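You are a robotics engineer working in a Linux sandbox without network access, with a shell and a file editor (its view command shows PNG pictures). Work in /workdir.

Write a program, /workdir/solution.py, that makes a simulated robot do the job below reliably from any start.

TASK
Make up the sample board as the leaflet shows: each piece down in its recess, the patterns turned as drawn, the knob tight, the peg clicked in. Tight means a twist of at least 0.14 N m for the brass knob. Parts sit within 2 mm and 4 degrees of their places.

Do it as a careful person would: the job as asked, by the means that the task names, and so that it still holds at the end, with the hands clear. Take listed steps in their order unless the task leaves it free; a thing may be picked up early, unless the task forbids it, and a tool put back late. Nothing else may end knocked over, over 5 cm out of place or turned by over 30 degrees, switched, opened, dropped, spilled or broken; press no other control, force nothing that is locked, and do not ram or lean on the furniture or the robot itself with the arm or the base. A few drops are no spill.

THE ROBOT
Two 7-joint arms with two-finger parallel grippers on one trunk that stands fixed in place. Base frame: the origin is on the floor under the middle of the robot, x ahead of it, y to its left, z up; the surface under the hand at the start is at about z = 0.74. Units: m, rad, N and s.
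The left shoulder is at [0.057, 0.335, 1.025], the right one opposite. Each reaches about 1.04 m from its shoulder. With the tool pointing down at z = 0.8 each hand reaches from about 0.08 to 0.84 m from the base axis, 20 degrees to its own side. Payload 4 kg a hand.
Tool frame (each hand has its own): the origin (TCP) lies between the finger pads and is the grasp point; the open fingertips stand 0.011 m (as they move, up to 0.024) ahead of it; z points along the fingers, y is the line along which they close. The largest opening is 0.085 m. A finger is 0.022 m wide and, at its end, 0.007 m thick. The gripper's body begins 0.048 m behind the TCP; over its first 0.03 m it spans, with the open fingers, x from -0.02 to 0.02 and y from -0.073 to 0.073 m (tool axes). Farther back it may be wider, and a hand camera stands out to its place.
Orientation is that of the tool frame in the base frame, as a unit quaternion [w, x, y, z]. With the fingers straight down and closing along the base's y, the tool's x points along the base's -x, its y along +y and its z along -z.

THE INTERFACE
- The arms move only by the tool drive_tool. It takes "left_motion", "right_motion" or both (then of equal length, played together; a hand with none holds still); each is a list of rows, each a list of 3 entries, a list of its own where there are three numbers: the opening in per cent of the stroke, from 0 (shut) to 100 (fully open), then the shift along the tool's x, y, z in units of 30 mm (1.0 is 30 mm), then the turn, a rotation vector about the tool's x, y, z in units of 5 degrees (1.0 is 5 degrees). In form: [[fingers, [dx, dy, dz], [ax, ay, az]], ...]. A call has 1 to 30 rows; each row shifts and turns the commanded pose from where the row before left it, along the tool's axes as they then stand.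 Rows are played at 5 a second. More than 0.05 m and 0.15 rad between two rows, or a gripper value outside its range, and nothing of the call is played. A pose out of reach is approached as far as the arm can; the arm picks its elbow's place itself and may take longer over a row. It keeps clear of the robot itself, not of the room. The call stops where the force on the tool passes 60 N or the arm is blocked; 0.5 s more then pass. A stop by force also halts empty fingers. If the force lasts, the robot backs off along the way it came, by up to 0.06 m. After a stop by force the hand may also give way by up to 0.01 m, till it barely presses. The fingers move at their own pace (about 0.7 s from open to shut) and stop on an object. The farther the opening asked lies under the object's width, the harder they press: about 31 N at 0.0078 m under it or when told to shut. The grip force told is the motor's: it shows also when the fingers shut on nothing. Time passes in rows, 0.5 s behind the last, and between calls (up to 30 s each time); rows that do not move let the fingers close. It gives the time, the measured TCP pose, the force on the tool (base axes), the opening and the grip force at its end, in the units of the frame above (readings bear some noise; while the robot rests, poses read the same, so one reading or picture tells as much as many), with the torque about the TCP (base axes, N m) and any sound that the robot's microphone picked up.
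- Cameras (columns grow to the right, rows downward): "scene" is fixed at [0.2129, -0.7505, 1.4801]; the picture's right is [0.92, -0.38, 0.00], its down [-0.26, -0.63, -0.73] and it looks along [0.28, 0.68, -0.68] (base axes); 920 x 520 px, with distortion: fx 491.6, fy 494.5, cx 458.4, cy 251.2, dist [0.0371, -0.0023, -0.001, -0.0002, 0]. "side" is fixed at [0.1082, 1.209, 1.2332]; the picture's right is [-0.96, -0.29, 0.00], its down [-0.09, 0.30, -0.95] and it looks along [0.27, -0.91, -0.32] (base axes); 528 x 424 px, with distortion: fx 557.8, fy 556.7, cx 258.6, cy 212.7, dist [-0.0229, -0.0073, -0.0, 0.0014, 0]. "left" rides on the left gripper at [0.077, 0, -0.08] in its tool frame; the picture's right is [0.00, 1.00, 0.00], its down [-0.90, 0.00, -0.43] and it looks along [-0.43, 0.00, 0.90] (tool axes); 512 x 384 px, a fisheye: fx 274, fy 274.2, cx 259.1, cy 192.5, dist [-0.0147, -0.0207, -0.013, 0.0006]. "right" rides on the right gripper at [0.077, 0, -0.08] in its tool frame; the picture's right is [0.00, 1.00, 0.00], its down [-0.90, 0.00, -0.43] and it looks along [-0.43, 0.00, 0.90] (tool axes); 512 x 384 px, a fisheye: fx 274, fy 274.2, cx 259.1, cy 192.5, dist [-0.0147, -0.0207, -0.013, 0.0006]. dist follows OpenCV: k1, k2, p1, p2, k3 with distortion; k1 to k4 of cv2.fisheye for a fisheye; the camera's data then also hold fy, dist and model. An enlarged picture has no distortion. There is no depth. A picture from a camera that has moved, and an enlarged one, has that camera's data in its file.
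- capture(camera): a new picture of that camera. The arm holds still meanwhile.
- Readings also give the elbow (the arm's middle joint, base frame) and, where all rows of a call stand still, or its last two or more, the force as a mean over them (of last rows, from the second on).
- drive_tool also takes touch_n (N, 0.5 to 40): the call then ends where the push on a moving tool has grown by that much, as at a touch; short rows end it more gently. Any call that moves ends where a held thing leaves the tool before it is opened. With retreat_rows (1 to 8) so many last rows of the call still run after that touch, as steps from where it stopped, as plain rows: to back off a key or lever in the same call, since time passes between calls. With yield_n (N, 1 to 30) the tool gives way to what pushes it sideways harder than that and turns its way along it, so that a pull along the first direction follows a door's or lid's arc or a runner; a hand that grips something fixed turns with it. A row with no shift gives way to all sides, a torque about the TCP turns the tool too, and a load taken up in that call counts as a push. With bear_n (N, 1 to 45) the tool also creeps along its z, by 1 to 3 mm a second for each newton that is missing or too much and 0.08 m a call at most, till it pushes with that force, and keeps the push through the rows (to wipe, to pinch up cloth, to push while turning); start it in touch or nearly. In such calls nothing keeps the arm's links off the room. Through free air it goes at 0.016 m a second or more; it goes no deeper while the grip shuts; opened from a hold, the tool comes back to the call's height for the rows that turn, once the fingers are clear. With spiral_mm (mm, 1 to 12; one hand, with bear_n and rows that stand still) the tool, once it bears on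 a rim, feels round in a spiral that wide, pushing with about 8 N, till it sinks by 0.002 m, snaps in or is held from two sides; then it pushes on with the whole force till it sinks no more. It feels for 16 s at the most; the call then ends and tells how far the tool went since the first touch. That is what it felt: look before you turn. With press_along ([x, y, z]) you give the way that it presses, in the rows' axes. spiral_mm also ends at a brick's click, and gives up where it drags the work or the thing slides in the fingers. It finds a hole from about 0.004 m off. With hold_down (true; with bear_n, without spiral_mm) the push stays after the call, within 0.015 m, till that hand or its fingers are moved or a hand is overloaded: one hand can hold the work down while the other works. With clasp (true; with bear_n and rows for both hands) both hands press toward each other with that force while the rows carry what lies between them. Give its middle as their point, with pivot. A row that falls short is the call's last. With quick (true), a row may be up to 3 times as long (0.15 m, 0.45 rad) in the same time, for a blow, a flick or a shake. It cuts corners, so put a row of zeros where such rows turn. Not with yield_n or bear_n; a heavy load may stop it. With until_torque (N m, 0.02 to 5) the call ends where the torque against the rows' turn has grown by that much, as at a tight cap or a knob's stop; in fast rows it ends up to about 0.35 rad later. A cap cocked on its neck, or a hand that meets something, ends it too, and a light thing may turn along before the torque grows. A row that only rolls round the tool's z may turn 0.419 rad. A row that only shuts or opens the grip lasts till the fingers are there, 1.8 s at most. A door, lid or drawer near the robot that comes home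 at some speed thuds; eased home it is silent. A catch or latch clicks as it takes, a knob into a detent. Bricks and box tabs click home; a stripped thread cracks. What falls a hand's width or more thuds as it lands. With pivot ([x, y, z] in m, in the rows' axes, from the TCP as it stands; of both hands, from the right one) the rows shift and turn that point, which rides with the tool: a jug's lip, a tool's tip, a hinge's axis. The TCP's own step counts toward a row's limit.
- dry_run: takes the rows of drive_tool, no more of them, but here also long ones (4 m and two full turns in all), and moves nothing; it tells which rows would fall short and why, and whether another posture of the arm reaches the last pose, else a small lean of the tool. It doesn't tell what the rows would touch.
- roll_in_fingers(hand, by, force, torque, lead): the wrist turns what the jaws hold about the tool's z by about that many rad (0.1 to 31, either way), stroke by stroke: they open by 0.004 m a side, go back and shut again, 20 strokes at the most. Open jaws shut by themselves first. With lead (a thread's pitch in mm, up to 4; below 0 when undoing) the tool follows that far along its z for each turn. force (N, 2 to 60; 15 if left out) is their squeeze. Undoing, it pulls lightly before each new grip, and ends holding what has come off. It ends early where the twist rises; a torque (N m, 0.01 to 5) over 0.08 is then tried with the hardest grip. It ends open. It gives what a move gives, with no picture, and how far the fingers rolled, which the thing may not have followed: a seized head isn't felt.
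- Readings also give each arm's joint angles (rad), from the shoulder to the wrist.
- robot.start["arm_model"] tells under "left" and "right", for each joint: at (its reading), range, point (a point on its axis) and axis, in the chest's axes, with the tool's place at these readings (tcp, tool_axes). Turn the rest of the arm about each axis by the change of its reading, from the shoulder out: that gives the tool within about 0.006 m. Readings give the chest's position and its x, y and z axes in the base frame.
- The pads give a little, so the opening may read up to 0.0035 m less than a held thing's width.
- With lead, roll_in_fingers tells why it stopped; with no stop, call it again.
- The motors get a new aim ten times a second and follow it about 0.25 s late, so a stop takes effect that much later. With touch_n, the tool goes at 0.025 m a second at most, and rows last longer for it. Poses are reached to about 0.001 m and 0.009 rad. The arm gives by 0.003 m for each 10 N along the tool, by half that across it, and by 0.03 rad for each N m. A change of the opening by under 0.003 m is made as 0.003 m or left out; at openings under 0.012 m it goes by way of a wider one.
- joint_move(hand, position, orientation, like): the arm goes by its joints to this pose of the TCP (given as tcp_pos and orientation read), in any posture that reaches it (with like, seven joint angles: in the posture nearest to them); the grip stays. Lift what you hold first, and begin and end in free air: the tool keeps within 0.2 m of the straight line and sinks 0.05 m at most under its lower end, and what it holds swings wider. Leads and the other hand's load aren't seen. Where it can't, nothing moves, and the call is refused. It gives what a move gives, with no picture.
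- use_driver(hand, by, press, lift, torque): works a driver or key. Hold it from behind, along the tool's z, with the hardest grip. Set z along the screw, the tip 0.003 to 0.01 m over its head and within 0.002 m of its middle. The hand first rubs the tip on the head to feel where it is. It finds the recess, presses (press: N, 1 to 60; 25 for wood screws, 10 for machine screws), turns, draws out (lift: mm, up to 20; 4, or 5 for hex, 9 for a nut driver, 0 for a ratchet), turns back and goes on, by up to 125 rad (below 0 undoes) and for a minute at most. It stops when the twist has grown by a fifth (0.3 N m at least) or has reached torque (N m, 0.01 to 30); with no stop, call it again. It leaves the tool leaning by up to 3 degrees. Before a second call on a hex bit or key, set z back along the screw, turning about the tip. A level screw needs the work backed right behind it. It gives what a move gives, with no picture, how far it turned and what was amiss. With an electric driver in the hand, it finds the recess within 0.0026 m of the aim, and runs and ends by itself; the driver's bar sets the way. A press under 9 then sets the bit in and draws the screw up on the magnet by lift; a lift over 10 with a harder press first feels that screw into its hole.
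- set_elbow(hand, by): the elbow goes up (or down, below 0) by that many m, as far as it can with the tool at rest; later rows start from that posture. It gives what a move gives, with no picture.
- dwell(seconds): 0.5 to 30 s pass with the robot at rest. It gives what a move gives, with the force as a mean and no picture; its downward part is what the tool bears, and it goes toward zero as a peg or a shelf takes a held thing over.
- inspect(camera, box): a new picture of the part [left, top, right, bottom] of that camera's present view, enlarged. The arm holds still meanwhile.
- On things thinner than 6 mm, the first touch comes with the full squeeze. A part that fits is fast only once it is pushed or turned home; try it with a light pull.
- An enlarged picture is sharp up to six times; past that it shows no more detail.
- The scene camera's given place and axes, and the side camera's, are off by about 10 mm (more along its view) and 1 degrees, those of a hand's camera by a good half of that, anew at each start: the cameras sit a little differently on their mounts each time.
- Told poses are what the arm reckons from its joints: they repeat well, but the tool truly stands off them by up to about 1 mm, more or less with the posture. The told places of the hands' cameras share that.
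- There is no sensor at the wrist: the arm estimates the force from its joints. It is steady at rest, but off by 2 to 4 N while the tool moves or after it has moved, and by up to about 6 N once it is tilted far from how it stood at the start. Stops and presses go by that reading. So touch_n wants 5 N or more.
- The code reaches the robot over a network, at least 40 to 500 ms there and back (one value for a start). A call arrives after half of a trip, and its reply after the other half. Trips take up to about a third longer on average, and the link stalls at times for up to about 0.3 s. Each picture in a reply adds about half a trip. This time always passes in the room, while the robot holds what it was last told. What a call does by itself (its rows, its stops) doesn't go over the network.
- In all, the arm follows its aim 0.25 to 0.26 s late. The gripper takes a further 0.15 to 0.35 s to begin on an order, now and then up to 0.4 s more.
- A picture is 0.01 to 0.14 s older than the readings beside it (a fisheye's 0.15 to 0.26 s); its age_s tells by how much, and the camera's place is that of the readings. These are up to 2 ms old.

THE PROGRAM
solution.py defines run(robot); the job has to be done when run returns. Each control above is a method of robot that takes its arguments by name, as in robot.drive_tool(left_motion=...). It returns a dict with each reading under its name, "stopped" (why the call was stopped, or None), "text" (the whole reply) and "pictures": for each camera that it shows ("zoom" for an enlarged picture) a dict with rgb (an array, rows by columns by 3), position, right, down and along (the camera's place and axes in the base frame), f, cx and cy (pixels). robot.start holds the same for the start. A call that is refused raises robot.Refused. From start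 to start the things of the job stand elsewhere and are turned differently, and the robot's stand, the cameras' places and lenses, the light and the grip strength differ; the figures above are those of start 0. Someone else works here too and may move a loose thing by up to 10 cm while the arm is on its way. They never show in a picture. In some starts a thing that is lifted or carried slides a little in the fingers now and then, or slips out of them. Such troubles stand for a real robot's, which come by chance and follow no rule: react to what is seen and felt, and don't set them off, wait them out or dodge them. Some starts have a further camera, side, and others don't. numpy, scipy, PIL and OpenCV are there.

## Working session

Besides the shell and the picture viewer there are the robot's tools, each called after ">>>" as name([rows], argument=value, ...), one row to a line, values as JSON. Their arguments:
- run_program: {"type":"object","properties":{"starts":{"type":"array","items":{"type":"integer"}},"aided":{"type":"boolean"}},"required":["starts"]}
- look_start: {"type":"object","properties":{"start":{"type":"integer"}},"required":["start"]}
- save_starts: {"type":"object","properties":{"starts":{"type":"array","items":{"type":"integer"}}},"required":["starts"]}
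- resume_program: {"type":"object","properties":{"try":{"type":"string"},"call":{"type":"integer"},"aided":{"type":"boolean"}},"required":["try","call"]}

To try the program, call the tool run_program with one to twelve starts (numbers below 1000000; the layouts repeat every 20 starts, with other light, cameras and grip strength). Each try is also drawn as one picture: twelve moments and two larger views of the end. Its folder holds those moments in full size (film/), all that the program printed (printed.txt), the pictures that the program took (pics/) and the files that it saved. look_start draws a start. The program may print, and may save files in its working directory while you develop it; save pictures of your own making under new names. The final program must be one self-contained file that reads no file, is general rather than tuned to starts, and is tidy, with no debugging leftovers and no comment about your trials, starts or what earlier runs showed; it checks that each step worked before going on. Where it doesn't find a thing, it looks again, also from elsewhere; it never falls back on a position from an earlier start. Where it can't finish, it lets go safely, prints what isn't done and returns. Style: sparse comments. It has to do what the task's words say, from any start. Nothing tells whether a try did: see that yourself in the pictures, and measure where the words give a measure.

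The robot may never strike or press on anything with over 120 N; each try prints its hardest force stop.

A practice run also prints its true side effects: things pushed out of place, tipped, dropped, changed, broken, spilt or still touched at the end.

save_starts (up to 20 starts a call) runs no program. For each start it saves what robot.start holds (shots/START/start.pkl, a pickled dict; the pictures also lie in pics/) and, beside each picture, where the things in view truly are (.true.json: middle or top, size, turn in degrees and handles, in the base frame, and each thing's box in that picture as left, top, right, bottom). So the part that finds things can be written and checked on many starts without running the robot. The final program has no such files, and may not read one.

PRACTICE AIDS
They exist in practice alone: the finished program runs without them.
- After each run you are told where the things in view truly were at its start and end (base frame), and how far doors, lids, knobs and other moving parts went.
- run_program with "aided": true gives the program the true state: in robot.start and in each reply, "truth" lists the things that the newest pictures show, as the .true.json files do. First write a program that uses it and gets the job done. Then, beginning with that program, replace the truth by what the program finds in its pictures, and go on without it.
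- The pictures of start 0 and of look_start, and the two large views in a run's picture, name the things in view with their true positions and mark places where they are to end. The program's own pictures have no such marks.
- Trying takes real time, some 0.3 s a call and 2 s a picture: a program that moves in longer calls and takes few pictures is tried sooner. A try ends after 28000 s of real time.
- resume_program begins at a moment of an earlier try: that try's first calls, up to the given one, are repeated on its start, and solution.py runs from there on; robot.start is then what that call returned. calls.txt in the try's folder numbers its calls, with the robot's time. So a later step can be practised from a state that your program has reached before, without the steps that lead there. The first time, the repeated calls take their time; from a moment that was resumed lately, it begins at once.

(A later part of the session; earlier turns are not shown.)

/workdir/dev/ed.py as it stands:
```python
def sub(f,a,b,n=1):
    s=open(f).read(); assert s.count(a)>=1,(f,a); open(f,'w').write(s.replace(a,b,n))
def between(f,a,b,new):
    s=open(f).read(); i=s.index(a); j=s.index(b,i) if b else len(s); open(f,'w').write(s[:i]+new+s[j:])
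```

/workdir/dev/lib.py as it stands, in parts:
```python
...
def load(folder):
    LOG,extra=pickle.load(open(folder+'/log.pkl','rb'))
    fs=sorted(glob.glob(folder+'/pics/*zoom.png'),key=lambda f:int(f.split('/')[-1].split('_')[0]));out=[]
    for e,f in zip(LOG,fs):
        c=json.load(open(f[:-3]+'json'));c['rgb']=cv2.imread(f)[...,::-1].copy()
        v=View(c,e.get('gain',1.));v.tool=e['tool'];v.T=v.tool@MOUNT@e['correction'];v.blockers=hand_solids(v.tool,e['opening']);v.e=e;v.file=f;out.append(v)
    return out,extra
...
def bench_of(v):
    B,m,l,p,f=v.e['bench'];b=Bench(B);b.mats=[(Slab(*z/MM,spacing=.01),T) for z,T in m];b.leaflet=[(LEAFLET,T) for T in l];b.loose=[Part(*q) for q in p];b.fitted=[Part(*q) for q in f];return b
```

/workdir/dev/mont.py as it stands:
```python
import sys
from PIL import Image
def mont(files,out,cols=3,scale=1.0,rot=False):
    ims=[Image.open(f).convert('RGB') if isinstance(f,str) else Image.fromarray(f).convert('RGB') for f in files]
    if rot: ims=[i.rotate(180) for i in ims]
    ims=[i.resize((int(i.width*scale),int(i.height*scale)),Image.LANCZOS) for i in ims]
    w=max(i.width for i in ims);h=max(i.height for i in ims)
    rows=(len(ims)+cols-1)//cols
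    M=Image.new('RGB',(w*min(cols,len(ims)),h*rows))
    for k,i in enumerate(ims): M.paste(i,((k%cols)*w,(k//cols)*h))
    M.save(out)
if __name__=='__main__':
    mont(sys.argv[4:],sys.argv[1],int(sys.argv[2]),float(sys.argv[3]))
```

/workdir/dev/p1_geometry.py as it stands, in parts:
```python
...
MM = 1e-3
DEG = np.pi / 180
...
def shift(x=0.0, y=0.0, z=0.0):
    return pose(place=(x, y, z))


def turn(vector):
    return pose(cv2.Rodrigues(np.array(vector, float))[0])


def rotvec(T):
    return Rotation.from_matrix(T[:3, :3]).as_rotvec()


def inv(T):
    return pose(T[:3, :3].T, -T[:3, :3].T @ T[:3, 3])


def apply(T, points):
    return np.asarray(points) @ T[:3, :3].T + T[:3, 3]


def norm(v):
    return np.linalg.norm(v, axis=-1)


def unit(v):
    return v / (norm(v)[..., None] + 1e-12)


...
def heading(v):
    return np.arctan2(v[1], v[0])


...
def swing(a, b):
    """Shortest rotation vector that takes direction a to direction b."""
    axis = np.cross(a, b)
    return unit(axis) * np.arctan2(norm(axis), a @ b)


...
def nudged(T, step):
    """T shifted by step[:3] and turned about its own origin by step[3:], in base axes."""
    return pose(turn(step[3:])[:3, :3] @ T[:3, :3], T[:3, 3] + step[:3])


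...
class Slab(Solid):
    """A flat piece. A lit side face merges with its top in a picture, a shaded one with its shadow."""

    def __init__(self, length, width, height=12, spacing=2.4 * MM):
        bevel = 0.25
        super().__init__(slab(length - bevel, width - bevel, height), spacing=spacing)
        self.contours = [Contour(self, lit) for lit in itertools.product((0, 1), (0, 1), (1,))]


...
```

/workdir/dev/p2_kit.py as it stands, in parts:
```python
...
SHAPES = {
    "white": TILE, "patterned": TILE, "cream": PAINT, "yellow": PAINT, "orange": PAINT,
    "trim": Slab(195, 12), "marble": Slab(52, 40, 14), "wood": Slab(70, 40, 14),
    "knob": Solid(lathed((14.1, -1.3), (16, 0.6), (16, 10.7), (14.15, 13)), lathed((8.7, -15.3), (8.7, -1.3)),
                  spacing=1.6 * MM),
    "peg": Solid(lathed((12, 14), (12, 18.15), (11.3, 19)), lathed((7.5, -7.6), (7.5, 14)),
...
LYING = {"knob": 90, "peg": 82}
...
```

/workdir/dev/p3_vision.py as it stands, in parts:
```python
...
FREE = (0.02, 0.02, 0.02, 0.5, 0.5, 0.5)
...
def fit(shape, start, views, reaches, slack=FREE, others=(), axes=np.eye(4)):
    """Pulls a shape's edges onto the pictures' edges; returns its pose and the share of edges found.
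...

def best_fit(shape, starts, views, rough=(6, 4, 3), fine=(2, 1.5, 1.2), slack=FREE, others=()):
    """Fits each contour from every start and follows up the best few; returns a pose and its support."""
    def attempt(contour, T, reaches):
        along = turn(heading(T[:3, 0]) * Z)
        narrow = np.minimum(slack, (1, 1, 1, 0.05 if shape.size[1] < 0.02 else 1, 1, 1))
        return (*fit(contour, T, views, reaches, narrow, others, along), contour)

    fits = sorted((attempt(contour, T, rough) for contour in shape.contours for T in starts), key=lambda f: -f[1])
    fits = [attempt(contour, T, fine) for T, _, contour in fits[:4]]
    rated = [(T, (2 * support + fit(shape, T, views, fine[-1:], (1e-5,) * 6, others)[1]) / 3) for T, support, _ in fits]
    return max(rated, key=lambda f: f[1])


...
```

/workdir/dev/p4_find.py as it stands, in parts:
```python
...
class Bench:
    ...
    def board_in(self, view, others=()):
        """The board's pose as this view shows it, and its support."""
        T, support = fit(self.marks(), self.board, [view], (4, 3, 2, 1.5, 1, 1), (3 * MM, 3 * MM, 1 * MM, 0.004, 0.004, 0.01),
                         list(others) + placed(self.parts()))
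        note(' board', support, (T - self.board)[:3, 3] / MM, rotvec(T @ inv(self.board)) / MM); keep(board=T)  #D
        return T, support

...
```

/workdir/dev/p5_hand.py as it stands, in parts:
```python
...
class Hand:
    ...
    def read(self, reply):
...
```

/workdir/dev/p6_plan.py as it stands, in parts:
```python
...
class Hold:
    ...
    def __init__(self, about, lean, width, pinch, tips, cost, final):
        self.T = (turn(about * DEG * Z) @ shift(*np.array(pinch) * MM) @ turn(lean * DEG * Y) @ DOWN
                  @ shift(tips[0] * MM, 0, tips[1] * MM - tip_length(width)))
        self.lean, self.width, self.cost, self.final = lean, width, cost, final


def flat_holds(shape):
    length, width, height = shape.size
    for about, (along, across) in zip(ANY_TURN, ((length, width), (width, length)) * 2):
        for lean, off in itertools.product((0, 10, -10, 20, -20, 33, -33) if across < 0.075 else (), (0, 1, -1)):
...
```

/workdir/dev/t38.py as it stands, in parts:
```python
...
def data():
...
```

```bash
cd /workdir/dev; export OMP_NUM_THREADS=1 OPENBLAS_NUM_THREADS=1; python3 - <<'E'
from ed import *
f='p3_vision.py'
between(f,'def best_fit','    fits = sorted','''def best_fit(shape, starts, views, rough=(6, 4, 3), fine=(2, 1.5, 1.2), slack=FREE, others=(), axes=None):
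    """Fits each contour from every start and follows up the best few; returns a pose and its support."""
    def attempt(contour, T, reaches):
        along = turn(heading(T[:3, 0]) * Z) if axes is None else axes
        narrow = np.minimum(slack, (1, 1, 1, 0.05 if shape.size[1] < 0.02 else 1, 1, 1))
        return (*fit(contour, T, views, reaches, narrow, others, along), contour)

''')
sub('p1_geometry.py','''height=12, spacing=2.4 * MM):
        bevel = 0.25
''','''height=12, bevel=0.25, spacing=2.4 * MM):
''')
sub('p2_kit.py','Slab(195, 12)','Slab(195, 12, bevel=0.5)')
sub('p6_plan.py','''        self.lean, self.width, self.cost, self.final = lean, width, cost, final
''','''        self.lean, self.width, self.cost, self.final = lean, width, cost, final

    def squared(self, grasp):
        """A part's pose in the tool's frame once the pads have centred it and lined it up."""
        return nudged(grasp, np.r_[0, -grasp[1, 3], 0, swing(grasp[:3, :3] @ self.T[:3, 1], Y)])
''')
E
cat > t41.py <<'E'
import sys;SL=float(sys.argv[1]);sys.argv=['','x']
exec(open('t38.py').read())
np.set_printoptions(precision=1)
ok=[];prev=None
for name,v,ev in data():
    k=v.e['kind'];shape=SHAPES[k];g=inv(v.tool)@v.e['T']
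    if k in LYING or not ev: continue
    if prev and prev[0]==(name,len(v.e['bench'][4])): g=prev[1]
    a=np.abs(g[1,:3]).argmax();g=nudged(g,np.r_[0,-g[1,3],0,swing(g[:3,a]*np.sign(g[1,a]),Y)]);prev=((name,len(v.e['bench'][4])),g)
    starts=[v.tool@shift(dx*MM,0,dz*MM)@g for dx in(0,5,-5) for dz in(0,4)]
    B,A=[best_fit(shape,starts,[v],(4,3,2,1.5),(1.2,1,1),(.02,.0005,.02,.005,s,.01),axes=v.tool) for s in (SL,.5)]
    F=A if A[1]>B[1]+.1 else B
    b=bench_of(v);T,su=b.board_in(v,[(shape,F[0])])
    p=apply(inv(b.board),v.e['fit'][:3,3])*(1,1,0);d=(apply(T,p)-apply(v.e['board'],p)-apply(F[0],-.006*Z)+apply(v.e['fit'],-.006*Z))/MM
    R=turn(heading(v.tool[:3,0])*Z)[:3,:3]
    if ev[0][2]>2.3 or F is A or k=='trim': print(name[-3:],round(v.e['time']),k[:3],'%.2f %.2f'%(B[1],A[1]),(inv(v.tool)@F[0]-g)[:3,3]/MM,'|',*[(e-d)@R for e in ev])
    else: ok.append(np.r_[(ev[0]-d)@R,(inv(v.tool)@F[0]-g)[:3,3]/MM,rotvec(inv(v.tool)@F[0]@inv(g))/DEG])
np.set_printoptions(precision=2);A=np.array(ok);print(len(A),A.mean(0),A.std(0),np.percentile(A,(2,98),axis=0),sep='\n')
E
(python3 t41.py .003 > /tmp/o1 & python3 t41.py .008 > /tmp/o2; wait); cat /tmp/o1; tail -5 /tmp/o2
```

```text
rt0 130 tri 0.90 0.96 [-0.3  0.  -2. ] | [-1.1 -0.4  2.2]
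rt0 150 whi 0.93 0.91 [-0.6 -0.   0.6] | [-1.1 -0.2  2.2]
rt0 247 whi 0.91 0.91 [3.8 0.3 1.5] | [0.1 0.1 3.7]
rt0 458 mar 0.71 0.73 [ 1.1  0.  -0.5] | [1.2 1.9 5.4]
rt0 463 mar 0.79 0.80 [ 1.5 -0.  -0.8] | [1.  0.2 3.9]
rt0 490 woo 0.70 0.70 [-0.7  0.3  0.5] | [ 0.6 -1.2  3.7]
rt4 149 tri 0.91 0.91 [-0.1 -0.1 -0.6] | [-0.1 -0.5  1.3]
rt4 177 whi 0.90 0.93 [-1.6 -0.1  1.7] | [-0.6 -0.5  3.7]
rt4 452 pat 0.90 0.90 [-0.2 -0.1  0.6] | [0.8 0.5 3.9]
rt4 457 pat 0.85 0.86 [-1.3  0.   1.3] | [-0.6 -0.2  3.3]
rt4 462 pat 0.85 0.86 [ 0.4 -0.  -0. ] | [ 0.7 -0.5  4.6]
rt7 755 pat 0.91 0.92 [-1.2  0.   0.7] | [-0.4  0.1  3.7]
rt7 811 pat 0.77 0.77 [-0.7 -0.   0.6] | [ 0.6 -1.4  3.8]
t13 135 tri 0.93 0.93 [ 0.9 -0.2  2. ] | [ 0.1  0.2 -0.6]
rt7 130 tri 0.92 0.93 [ 0.1  0.2 -0.2] | [-0.9 -0.   0. ]
t23 142 tri 0.92 0.94 [-0.7 -0.2 -2.6] | [-0.  -0.5  3.3]
t23 181 tri 0.92 0.93 [ 0.4 -0.2 -1.3] | [-0.6  0.2  2.1]
t23 332 whi 0.72 0.71 [-0.4  0.1  0.2] | [0.4 0.3 3.9] [-0.4  0.3  0.1]
t23 396 whi 0.72 0.79 [-0.5 -0.   0.3] | [-0.3 -0.6  2.3] [ 0.6 -1.2  1.3]
t23 419 whi 0.83 0.82 [-0.4  0.   0.5] | [-0.3 -0.6  3.6] [-1.4 -0.  -0.7]
t23 595 ora 0.78 0.94 [-0.1  0.1  3.9] | [ 0.  -0.4  0.3]
t23 613 pat 0.89 0.90 [-1.1  0.   0.8] | [-1.1  0.5  2.8] [-2.4  0.2 -1.4]
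t23 651 pat 0.89 0.90 [-0.6  0.1  0.4] | [1.7 0.2 5.2] [-0.4  0.3 -0.1]
t23 677 pat 0.92 0.92 [-0.8  0.   0.3] | [ 1.3 -0.3  4.2] [-1.7  1.1 -0.7]
t28 123 tri 0.94 0.94 [-0.3 -0.2 -2.1] | [-0.2  0.1  1.5]
t28 255 whi 0.93 0.93 [-1.3  0.1  1. ] | [-0.5  0.2  3.2] [-1.9  0.8 -0.5]
t28 305 whi 0.91 0.93 [-1.3 -0.1  1. ] | [-0.2 -0.8  3.2] [-2.   0.4 -1.2]
t31 128 tri 0.89 0.89 [-0.5  0.1 -1.3] | [-1.  -0.4  0.8]
t31 346 whi 0.92 0.92 [-0.3 -0.   0.2] | [ 0.1 -0.1  4.1] [-1.   0.4 -0.9]
t31 456 whi 0.75 0.80 [-1.1  0.   0.5] | [ 0.2 -0.1  0.6] [-0.  -0.6  0.1]
t33 139 tri 0.92 0.92 [ 0.6 -0.  -0.8] | [-0.6 -0.5  0.9]
t33 302 whi 0.70 0.71 [-1.5  0.1  1.5] | [-1.2 -0.8  3.1] [-2.5 -0.3 -1.3]
t33 393 whi 0.70 0.77 [-0.3 -0.1  0.6] | [ 1.1 -0.2  1.7] [-0.7  2.6  1.6]
t33 416 whi 0.81 0.81 [-0.9 -0.1  1. ] | [-0.4 -0.8  3. ] [-2.1 -0.3 -1. ]
t33 701 pat 0.95 0.95 [-0.3 -0.   0.7] | [0.  0.4 3.6] [-1.4 -0.5 -0.4]
t36 143 tri 0.95 0.95 [ 0.7  0.  -0.1] | [-0.5  0.3 -0.3]
t36 241 whi 0.78 0.82 [-1.   0.   1.2] | [0.1 0.  0.9] [ 0.3 -0.   0.8]
t36 264 whi 0.72 0.73 [-0.9  0.   0.9] | [ 1.5 -1.5  4.9] [-1.7 -0.8 -0.7]
t36 324 whi 0.88 0.92 [-1.6 -0.   1.5] | [-1.5 -0.2  2.3] [-3.7  0.2 -2. ]
t36 365 whi 0.76 0.93 [-2.1 -0.1  2.6] | [ 0.1 -0.1 -0.2]
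t36 538 tri 0.33 0.35 [-10.8   0.    2.9] | [18.4  0.7 -0.9]
t39 144 tri 0.89 0.91 [ 1.   0.5 -0.3] | [-0.9 -0.5  1.9]
t39 244 whi 0.66 0.67 [-1.2 -0.   1.1] | [-0.5 -0.3  2.8] [-1.8  0.4 -0.9]
t39 304 whi 0.87 0.87 [-0.7 -0.1  0.5] | [0.1 0.7 3.5] [ 0.2 -0.7 -0.2]
t39 334 whi 0.60 0.79 [ 0.  -0.   0.4] | [-0.7 -0.2  0.4]
t39 483 pat 0.91 0.92 [-0.3 -0.   0.5] | [-0.7  0.6  3.6] [-2.2 -0.7 -0.8]
t39 518 pat 0.96 0.95 [-0.5  0.   0.3] | [-0.9 -0.1  3.6] [-1.4 -0.9 -0.9]
t39 558 pat 0.88 0.93 [-1.9 -0.1  1.9] | [-0.2  0.3  4.3] [-1.5 -0.2 -1. ]
105
[-0.09 -0.02  0.01 -0.55  0.01  0.56 -0.    0.01  0.03]
[2.68 0.47 0.96 0.87 0.13 0.75 0.02 0.01 0.11]
[[-1.44 -0.69 -1.14 -1.8  -0.16 -1.49 -0.04 -0.01 -0.18]
 [ 0.91  0.7   1.92  2.09  0.36  1.76  0.04  0.02  0.29]]
105
[-0.08 -0.02  0.02 -0.55  0.01  0.55 -0.    0.05  0.03]
[2.68 0.47 0.94 0.86 0.13 0.74 0.02 0.06 0.11]
[[-1.34 -0.7  -1.12 -1.77 -0.16 -1.44 -0.04 -0.1  -0.19]
 [ 0.86  0.7   2.04  2.08  0.36  1.73  0.04  0.14  0.29]]
```

```bash
cd /workdir/dev; export OMP_NUM_THREADS=1 OPENBLAS_NUM_THREADS=1; cat > t42.py <<'E'
import sys;sys.argv=['','x']
exec(open('t38.py').read())
rows=[];prev=None
for name,v,ev in data():
    k=v.e['kind'];shape=SHAPES[k];g=inv(v.tool)@v.e['T']
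    if k in LYING or not ev: continue
    if prev and prev[0]==(name,len(v.e['bench'][4])) and v.e['time']-prev[2]<24: g=prev[1]
    a=np.abs(g[1,:3]).argmax();g=nudged(g,np.r_[0,-g[1,3],0,swing(g[:3,a]*np.sign(g[1,a]),Y)]);prev=((name,len(v.e['bench'][4])),g,v.e['time'])
    starts=[v.tool@shift(dx*MM,0,dz*MM)@g for dx in(0,5,-5) for dz in(0,4)]
    B,A=[best_fit(shape,starts,[v],(4,3,2,1.5),(1.2,1,1),(.02,.0005,.02,.005,s,.01),axes=v.tool) for s in (.008,.5)]
    b=bench_of(v);T,su=b.board_in(v,[(shape,B[0])])
    p=apply(inv(b.board),v.e['fit'][:3,3])*(1,1,0);d=(apply(T,p)-apply(v.e['board'],p)+apply(v.e['fit'],-.006*Z))
    rows.append((name,v.e['time'],k,ev,d,A,B,v.tool@g,v.eye,turn(heading(v.tool[:3,0])*Z)[:3,:3]))
pickle.dump(rows,open('/tmp/rows.pkl','wb'))
E
python3 t42.py; cat > t43.py <<'E'
exec(open('lib.py').read())
from scipy.stats import norm as N
rows=pickle.load(open('/tmp/rows.pkl','rb'))
def ev(name,f):
    S,F,K,ll=[],[],[],0
    for n,t,k,e,d,A,B,P,eye,R in rows:
        if k in('trim','marble') or A[1]<.5: continue
        T=f(A,B,P,eye);o=[(q-(d-apply(T,-.006*Z))/MM)@R for q in e]
        (F if e[0][2]>2.3 else K).append(o[0])
        if len(e)>1 and e[1][2]<1.5: S.append(o[1])
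        p=np.prod(N.cdf((.95-o[0][:2])/.4)-N.cdf((-.95-o[0][:2])/.4))*.9+.02
        ll+=np.log(p if e[0][2]<2.3 else 1-p)
    print(name,'ll %.1f'%ll,'spiral',np.mean(S,0),np.std(S,0),'ok',np.mean(K,0),np.std(K,0),'fail',np.mean(F,0),np.std(F,0))
pick=lambda A,B:A[0] if A[1]>B[1]+.1 else B[0]
sane=lambda A,B:A[0] if A[1]>B[1]+.1 or norm(rotvec(A[0]@inv(B[0])))<3*DEG else B[0]
for s in(0,.005,.01,.015):
    ev('B %.3f'%s,lambda A,B,P,eye:shift(*s*(eye-P[:3,3]))@pick(A,B))
    ev('A %.3f'%s,lambda A,B,P,eye:shift(*s*(eye-P[:3,3]))@sane(A,B))
def dead(lo,hi,w,extra=0):
    def f(A,B,P,eye):
        T=w(A,B);r=unit(P[:3,3]-eye);return shift(*-r*(extra*MM+np.clip((T-P)[:3,3]@r,lo*MM,hi*MM)))@T
    return f
ev('dead B',dead(-.5,2.5,pick));ev('dead B0',dead(0,2,pick));ev('dead A',dead(0,2,sane));ev('dead B+',dead(0,2.5,pick,.4));ev('dead B.5',dead(.5,2.5,pick))
E
python3 t43.py
```

```text
B 0.000 ll -83.3 spiral [-1.59 -0.02 -0.78] [0.85 0.55 0.47] ok [-0.4  -0.05 -0.05] [0.5  0.39 0.62] fail [-0.02 -0.21  3.35] [0.77 0.55 1.02]
A 0.000 ll -66.2 spiral [-1.16 -0.02 -0.24] [0.75 0.55 0.44] ok [-0.15 -0.05  0.25] [0.35 0.38 0.57] fail [ 0.26 -0.21  3.74] [0.69 0.53 1.16]
B 0.005 ll -70.6 spiral [-1.22 -0.03 -0.26] [0.85 0.55 0.47] ok [-0.   -0.05  0.47] [0.5  0.39 0.61] fail [ 0.37 -0.22  3.87] [0.77 0.54 1.02]
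A 0.005 ll -65.6 spiral [-0.78 -0.03  0.27] [0.75 0.55 0.44] ok [ 0.24 -0.05  0.77] [0.35 0.39 0.56] fail [ 0.65 -0.22  4.26] [0.69 0.52 1.17]
B 0.010 ll -78.9 spiral [-0.84 -0.05  0.25] [0.85 0.55 0.48] ok [ 0.39 -0.06  0.99] [0.5  0.4  0.61] fail [ 0.76 -0.23  4.39] [0.77 0.54 1.02]
A 0.010 ll -83.7 spiral [-0.41 -0.04  0.79] [0.76 0.55 0.44] ok [ 0.64 -0.05  1.29] [0.35 0.39 0.56] fail [ 1.04 -0.23  4.78] [0.68 0.52 1.17]
B 0.015 ll -115.5 spiral [-0.47 -0.06  0.77] [0.85 0.55 0.48] ok [ 0.79 -0.06  1.51] [0.5  0.4  0.61] fail [ 1.14 -0.24  4.91] [0.77 0.54 1.03]
A 0.015 ll -139.9 spiral [-0.03 -0.05  1.3 ] [0.76 0.55 0.45] ok [ 1.03 -0.06  1.81] [0.36 0.39 0.56] fail [ 1.42 -0.24  5.3 ] [0.68 0.52 1.17]
dead B ll -70.0 spiral [-0.94 -0.04  0.12] [0.71 0.55 0.45] ok [ 0.15 -0.05  0.67] [0.49 0.39 0.56] fail [ 0.58 -0.22  4.16] [0.71 0.54 1.05]
dead B0 ll -67.9 spiral [-0.96 -0.04  0.1 ] [0.69 0.55 0.42] ok [ 0.15 -0.05  0.68] [0.47 0.39 0.54] fail [ 0.58 -0.22  4.16] [0.7  0.54 1.02]
dead A ll -68.5 spiral [-0.87 -0.02  0.17] [0.69 0.55 0.45] ok [ 0.22 -0.05  0.74] [0.44 0.39 0.54] fail [ 0.61 -0.22  4.22] [0.71 0.53 1.07]
dead B+ ll -77.4 spiral [-0.7  -0.04  0.44] [0.71 0.55 0.46] ok [ 0.41 -0.06  1.02] [0.49 0.39 0.56] fail [ 0.84 -0.23  4.5 ] [0.71 0.54 1.05]
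dead B.5 ll -70.5 spiral [-0.93 -0.04  0.13] [0.71 0.55 0.44] ok [ 0.24 -0.05  0.79] [0.48 0.39 0.55] fail [ 0.62 -0.22  4.21] [0.7  0.54 1.05]
```

```bash
cd /workdir/dev && ls && wc -l p[0-9]*_*.py debug.py && cat build.sh sum.sh ed.py && cat p1_geometry.py p2_kit.py
```

```text
base.py
build.sh
cam.py
collect.py
debug.py
ed.py
fix0.pkl
head0.py
lib.py
mont.py
old
p1_geometry.py
p2_kit.py
p3_vision.py
p4_find.py
p5_hand.py
p6_plan.py
p7_job.py
show.py
sum.sh
t1.py
t10.py
t11.py
t12.py
t13.py
t14.py
t15.py
t16.py
t17.py
t18.py
t19.py
t2.py
t20.py
t21.py
t22.py
t23.py
t24.py
t25.py
t26.py
t27.py
t28.py
t29.py
t3.py
t30.py
t31.py
t32.py
t33.py
t34.py
t35.py
t36.py
t37.py
t38.py
t39.py
t4.py
t40.py
t41.py
t42.py
t43.py
t5.py
t6.py
t7.py
t8.py
t9.py
x1.py
  231 p1_geometry.py
   47 p2_kit.py
  196 p3_vision.py
  309 p4_find.py
  192 p5_hand.py
  187 p6_plan.py
  450 p7_job.py
   40 debug.py
 1652 total
#!/bin/bash
cd /workdir/dev
if [ "$1" = final ]; then cat p[0-9]*_*.py | grep -v '#D$' > ../solution.py
else cat p[0-9]*_*.py debug.py > ../solution.py; echo "$1" >> ../solution.py; fi
python3 -m py_compile ../solution.py && wc -l ../solution.py; rm -rf ../__pycache__
#!/bin/bash
# summary of notes of the runs given by a glob
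for d in /workdir/runs/$1; do echo "== $(basename $d): $(tail -n 2 $d/printed.txt | tr '\n' ' ') touches $(grep -c ' touch .*\] \[' $d/notes.txt) seeks $(grep -c seek $d/notes.txt) seated $(grep -c seated $d/notes.txt)"
grep -E "TROUBLE|short|spiral|SET DOWN|pressed|missing \['" $d/notes.txt | cut -c1-${2:-130}; done
def sub(f,a,b,n=1):
    s=open(f).read(); assert s.count(a)>=1,(f,a); open(f,'w').write(s.replace(a,b,n))
def between(f,a,b,new):
    s=open(f).read(); i=s.index(a); j=s.index(b,i) if b else len(s); open(f,'w').write(s[:i]+new+s[j:])
"""Makes up the sample board: finds the parts with the hand cameras and fits them step by step."""
import functools
import itertools

import cv2
import numpy as np
from scipy.linalg import block_diag
from scipy.optimize import least_squares
from scipy.spatial import ConvexHull
from scipy.spatial.transform import Rotation

MM = 1e-3
DEG = np.pi / 180
X, Y, Z = np.eye(3)


# ---------------------------------------------------------------- geometry

def pose(rotation=np.eye(3), place=(0, 0, 0)):
    T = np.eye(4)
    T[:3, :3], T[:3, 3] = rotation, place
    return T


def shift(x=0.0, y=0.0, z=0.0):
    return pose(place=(x, y, z))


def turn(vector):
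    return pose(cv2.Rodrigues(np.array(vector, float))[0])


def rotvec(T):
    return Rotation.from_matrix(T[:3, :3]).as_rotvec()


def inv(T):
    return pose(T[:3, :3].T, -T[:3, :3].T @ T[:3, 3])


def apply(T, points):
    return np.asarray(points) @ T[:3, :3].T + T[:3, 3]


def norm(v):
    return np.linalg.norm(v, axis=-1)


def unit(v):
    return v / (norm(v)[..., None] + 1e-12)


def wrap(angle, period=2 * np.pi):
    return (angle + period / 2) % period - period / 2


def heading(v):
    return np.arctan2(v[1], v[0])


def compass(angle):
    return np.array([np.cos(angle), np.sin(angle), 0.0])


def swing(a, b):
    """Shortest rotation vector that takes direction a to direction b."""
    axis = np.cross(a, b)
    return unit(axis) * np.arctan2(norm(axis), a @ b)


def tilt(T):
    return np.arccos(np.clip(T[2, 2], -1, 1))


def nudged(T, step):
    """T shifted by step[:3] and turned about its own origin by step[3:], in base axes."""
    return pose(turn(step[3:])[:3, :3] @ T[:3, :3], T[:3, 3] + step[:3])


def block(xs, ys, zs):
    return np.array(list(itertools.product(xs, ys, zs)), float) * MM


def slab(length, width, height):
    return block(*[(-s / 2, s / 2) for s in (length, width, height)])


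def lathed(*rings):
    angles = np.arange(28) * np.pi / 14
    return np.array([(r * np.cos(a), r * np.sin(a), z) for r, z in rings for a in angles]) * MM


class Solid:
    """A union of convex parts, with points sampled along their edges."""
    lit_outside = False

    def __init__(self, *parts, spacing=2.5 * MM):
        self.parts = parts
        self.corners = np.vstack(parts)
        self.size = np.ptp(self.corners, axis=0)
        self.planes, samples = [], []
        for index, vertices in enumerate(parts):
            hull = ConvexHull(vertices)
            self.planes.append(np.unique(hull.equations.round(6), axis=0))
            for a, neighbours in enumerate(hull.neighbors):
                for b in neighbours[neighbours > a]:
                    na, nb = hull.equations[[a, b], :3]
                    if na @ nb < 0.9999:
                        p, q = vertices[np.intersect1d(hull.simplices[a], hull.simplices[b])]
                        n = max(1, int(norm(q - p) / spacing))
                        samples += [np.r_[p + (q - p) * (k + 0.5) / n, unit(q - p), na, nb, index] for k in range(n)]
        self.points, self.tangents, self.na, self.nb, owner = np.split(np.array(samples), [3, 6, 9, 12], axis=1)
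        self.owner = owner.ravel()
        self.sharp = (self.na * self.nb).sum(1) < 0.8
        self.contours = [self]

    def hides(self, eye, points, owner=-1, margin=-0.05 * MM):
        """Which points lie behind the solid as seen from the eye (all in its own frame)."""
        hidden = np.zeros(len(points), bool)
        for index, planes in enumerate(self.planes):
            start = points @ planes[:, :3].T + planes[:, 3] - margin
            rate = (eye - points) @ planes[:, :3].T + 1e-12
            at = -start / rate
            enter = np.where(rate < 0, at, 0).max(1)
            leave = np.where(rate > 0, at, 1).min(1)
            hidden |= (enter < leave) & (owner != index)
        return hidden

    def edges(self, eye):
        ray = eye - self.points
        a, b = (ray * self.na).sum(1) > 0, (ray * self.nb).sum(1) > 0
        keep = np.flatnonzero((a != b) | (a & self.sharp))
        if len(self.parts) > 1:
            keep = keep[~self.hides(eye, self.points[keep], self.owner[keep])]
        return self.points[keep], self.tangents[keep]

    def distance(self, points):
        return np.min([(points @ p[:, :3].T + p[:, 3]).max(-1) for p in self.planes], axis=0)

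    def heights(self, T, points):
        """The height of the upper surface over or under each point; 0 where there is none."""
        tops = []
        for planes in self.planes:
            planes = planes @ inv(T)
            level = points[:, :2] @ planes[:, :2].T + planes[:, 3]
            top = (-level / planes[:, 2].clip(1e-9))[:, planes[:, 2] > 0.01].min(1)
            tops.append(np.where((level + top[:, None] * planes[:, 2]).max(1) < 1e-4, top, 0))
        return np.max(tops, axis=0)


class Slab(Solid):
    """A flat piece. A lit side face merges with its top in a picture, a shaded one with its shadow."""

    def __init__(self, length, width, height=12, bevel=0.25, spacing=2.4 * MM):
        super().__init__(slab(length - bevel, width - bevel, height), spacing=spacing)
        self.contours = [Contour(self, lit) for lit in itertools.product((0, 1), (0, 1), (1,))]


class Contour:
    """The line round those faces of a slab that are lit, given by the axes that they face along."""
    lit_outside = False

    def __init__(self, solid, lit):
        self.solid, self.lit = solid, lit

    def edges(self, eye):
        s = self.solid
        a, b = ((((eye - s.points) * n).sum(1) > 0) & (np.abs(n) @ self.lit > 0.5) for n in (s.na, s.nb))
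        return s.points[a != b], s.tangents[a != b]


class Rims:
    """The edges of rectangles in the plane z = 0, darker inside: of recesses, and the far ones of an outline."""
    lit_outside = True

    def __init__(self, recesses, outline=()):
        self.rectangles = np.array([*recesses, *outline]) * MM
        samples = []
        for index, (u, v, width, height) in enumerate(self.rectangles):
            corners = (u, v, 0) + np.array([(-1, -1, 0), (1, -1, 0), (1, 1, 0), (-1, 1, 0)]) * (width, height, 0) / 2
            for p, q in zip(corners, np.roll(corners, -1, axis=0)):
                along = np.linspace(0.08, 0.92, int(np.clip(norm(q - p) / (3 * MM), 8, 40)))
                samples += [np.r_[p + (q - p) * t, unit(q - p), index < len(recesses)] for t in along]
        self.points, self.tangents, self.inner = np.split(np.array(samples), [3, 6], axis=1)

    def edges(self, eye):
        keep = (self.inner.ravel() > 0) | (np.cross(self.points - eye, self.tangents)[:, 2] > 0)
        return self.points[keep], self.tangents[keep]

    def contain(self, points):
        return (np.abs(points[:, None, :2] - self.rectangles[:, :2]) < self.rectangles[:, 2:] / 2).all(2).any(1)


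def lowest(solids):
    return min(apply(T, solid.corners)[:, 2].min() for solid, T in solids)


def gap(these, those, enough=0.02):
    """The least distance between two lists of placed solids, counted up to `enough`."""
    least = enough
    for (a, A), (b, B) in itertools.product(these, those):
        T = inv(B) @ A
        corners = apply(T, a.corners)
        if np.maximum(corners.min(0) - b.corners.max(0), b.corners.min(0) - corners.max(0)).max() < least:
            least = min(least, b.distance(np.vstack([corners, apply(T, a.points)])).min(),
                        a.distance(apply(inv(T), b.points)).min())
    return least


# ---------------------------------------------------------------- the hand's shape

STROKE = 85 * MM
DOWN = turn(np.pi * Y)
MOUNT = pose(np.array([[0, 1, 0], [-0.90259, 0, -0.43051], [-0.43051, 0, 0.90259]]).T, (0.077, 0, -0.08))
FINGER = Solid(np.vstack([block((-11.5, 11.5), (-0.5, 7.5), (0.5,)), block((-11.5, 11.5), (-0.5, 13), (-19,)),
                          block((-11.5, 11.5), (-0.5, 16), (-38,))]),
               np.vstack([block((-14, 14), (3, 22), (-36,)), block((-20, 20), (1, 34), (-48, -62))]), spacing=4 * MM)
PALM = Solid(block((-21, 21), (-66, 66), (-48, -80)), lathed((38, -72), (48, -110), (48, -330)),
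             block((40, 102), (-28, 28), (-72, -145)), block((-58, -30), (-28, 28), (-78, -125)), spacing=15 * MM)


def tip_length(opening):
    """How far the fingertips stand ahead of the TCP; they swing on links."""
    return np.sqrt(0.0571 ** 2 - (opening / 2 - 0.0058) ** 2) - 0.033


def hand_solids(tool, opening):
    finger = shift(0, opening / 2, tip_length(opening))
    return [(FINGER, tool @ finger), (FINGER, tool @ turn(np.pi * Z) @ finger), (PALM, tool)]


# ---------------------------------------------------------------- the kit (mm; u right and v up in the leaflet's plan)

BOARD_HEIGHT, RECESS_DEPTH, MAT_HEIGHT, STUD_HEIGHT = 19 * MM, 5 * MM, 9 * MM, 12 * MM
BOARD = Solid(block((-143, 143), (-145, 145), (-19, 0)), spacing=5 * MM)
STUD = Solid(lathed((3, 0), (3, 11), (2, 12)), spacing=0.7 * MM)
LEAFLET = Slab(420, 297, 2, spacing=0.01)
TILE, PAINT = Slab(45, 45), Slab(60, 40)
SHAPES = {
    "white": TILE, "patterned": TILE, "cream": PAINT, "yellow": PAINT, "orange": PAINT,
    "trim": Slab(195, 12, bevel=0.5), "marble": Slab(52, 40, 14), "wood": Slab(70, 40, 14),
    "knob": Solid(lathed((14.1, -1.3), (16, 0.6), (16, 10.7), (14.15, 13)), lathed((8.7, -15.3), (8.7, -1.3)),
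                  spacing=1.6 * MM),
    "peg": Solid(lathed((12, 14), (12, 18.15), (11.3, 19)), lathed((7.5, -7.6), (7.5, 14)),
                 block((-7.75, 7.75), (-7.75, 7.75), (-19, -7.6)), spacing=1.6 * MM),
}
LYING = {"knob": 90, "peg": 82}
# Lab colours, once the picture is balanced so that the board has this grey.
BOARD_GREY = 94
COLOURS = {
    "white": (82, 2, 4), "patterned": (78, -3, 48), "cream": (81, 1, 12), "yellow": (77, -5, 56),
    "orange": (66, 12, 55), "marble": (68, 3, 3), "wood": (68, 5, 23),
}
COLUMNS = (-105, -55, -5, 45)
RECESSES = (
    [(u, 103, 61.7, 41.7) for u in (-97, -30, 37)] + [(u, v, 46.7, 46.7) for v in (42, -48, -110) for u in COLUMNS]
    + [(-30, -3, 196.6, 13.7), (108, -22, 41.7, 53.7), (108, -97.5, 41.7, 71.7), (108, 103, 17.6, 17.6)]
)
OUTLINE = [(0, 0, 286.4, 290.4)]
RIMS, SOCKET = Rims(RECESSES), Rims(RECESSES[-1:])
STUD_PLACE = shift(108.2 * MM, 42 * MM)
LANDMARKS = {"knob": (STUD, STUD_PLACE), "peg": (SOCKET, np.eye(4))}

# Over its seat: the height at which a part meets the rim, that under which it has entered, and the push (N).
FITS = {"flat": (RECESS_DEPTH, 2.3 * MM, 5), "knob": (STUD_HEIGHT, 9 * MM, 9), "peg": (RECESS_DEPTH, 3.4 * MM, 9)}
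TIGHT = 0.22

# The leaflet's steps: kind, u, v and the allowed turns. A patterned tile's disc is centred on its corner (+x, +y).
ANY_TURN = (0, 90, 180, 270)
STEPS = (
    [("trim", -30, -3, (0, 180))] + [("white", u, v, ANY_TURN) for v in (-48, -110) for u in COLUMNS],
    [(kind, u, 103, (0, 180)) for kind, u in (("cream", -97), ("yellow", -30), ("orange", 37))]
    + [("patterned", u, 42, (angle,)) for u, angle in zip(COLUMNS, (270, 180, 0, 90))],
    [("marble", 108, -22, (90, 270)), ("wood", 108, -97.5, (90, 270)),
     ("knob", 108, 42, range(0, 360, 30)), ("peg", 108, 103, ANY_TURN)],
)
```

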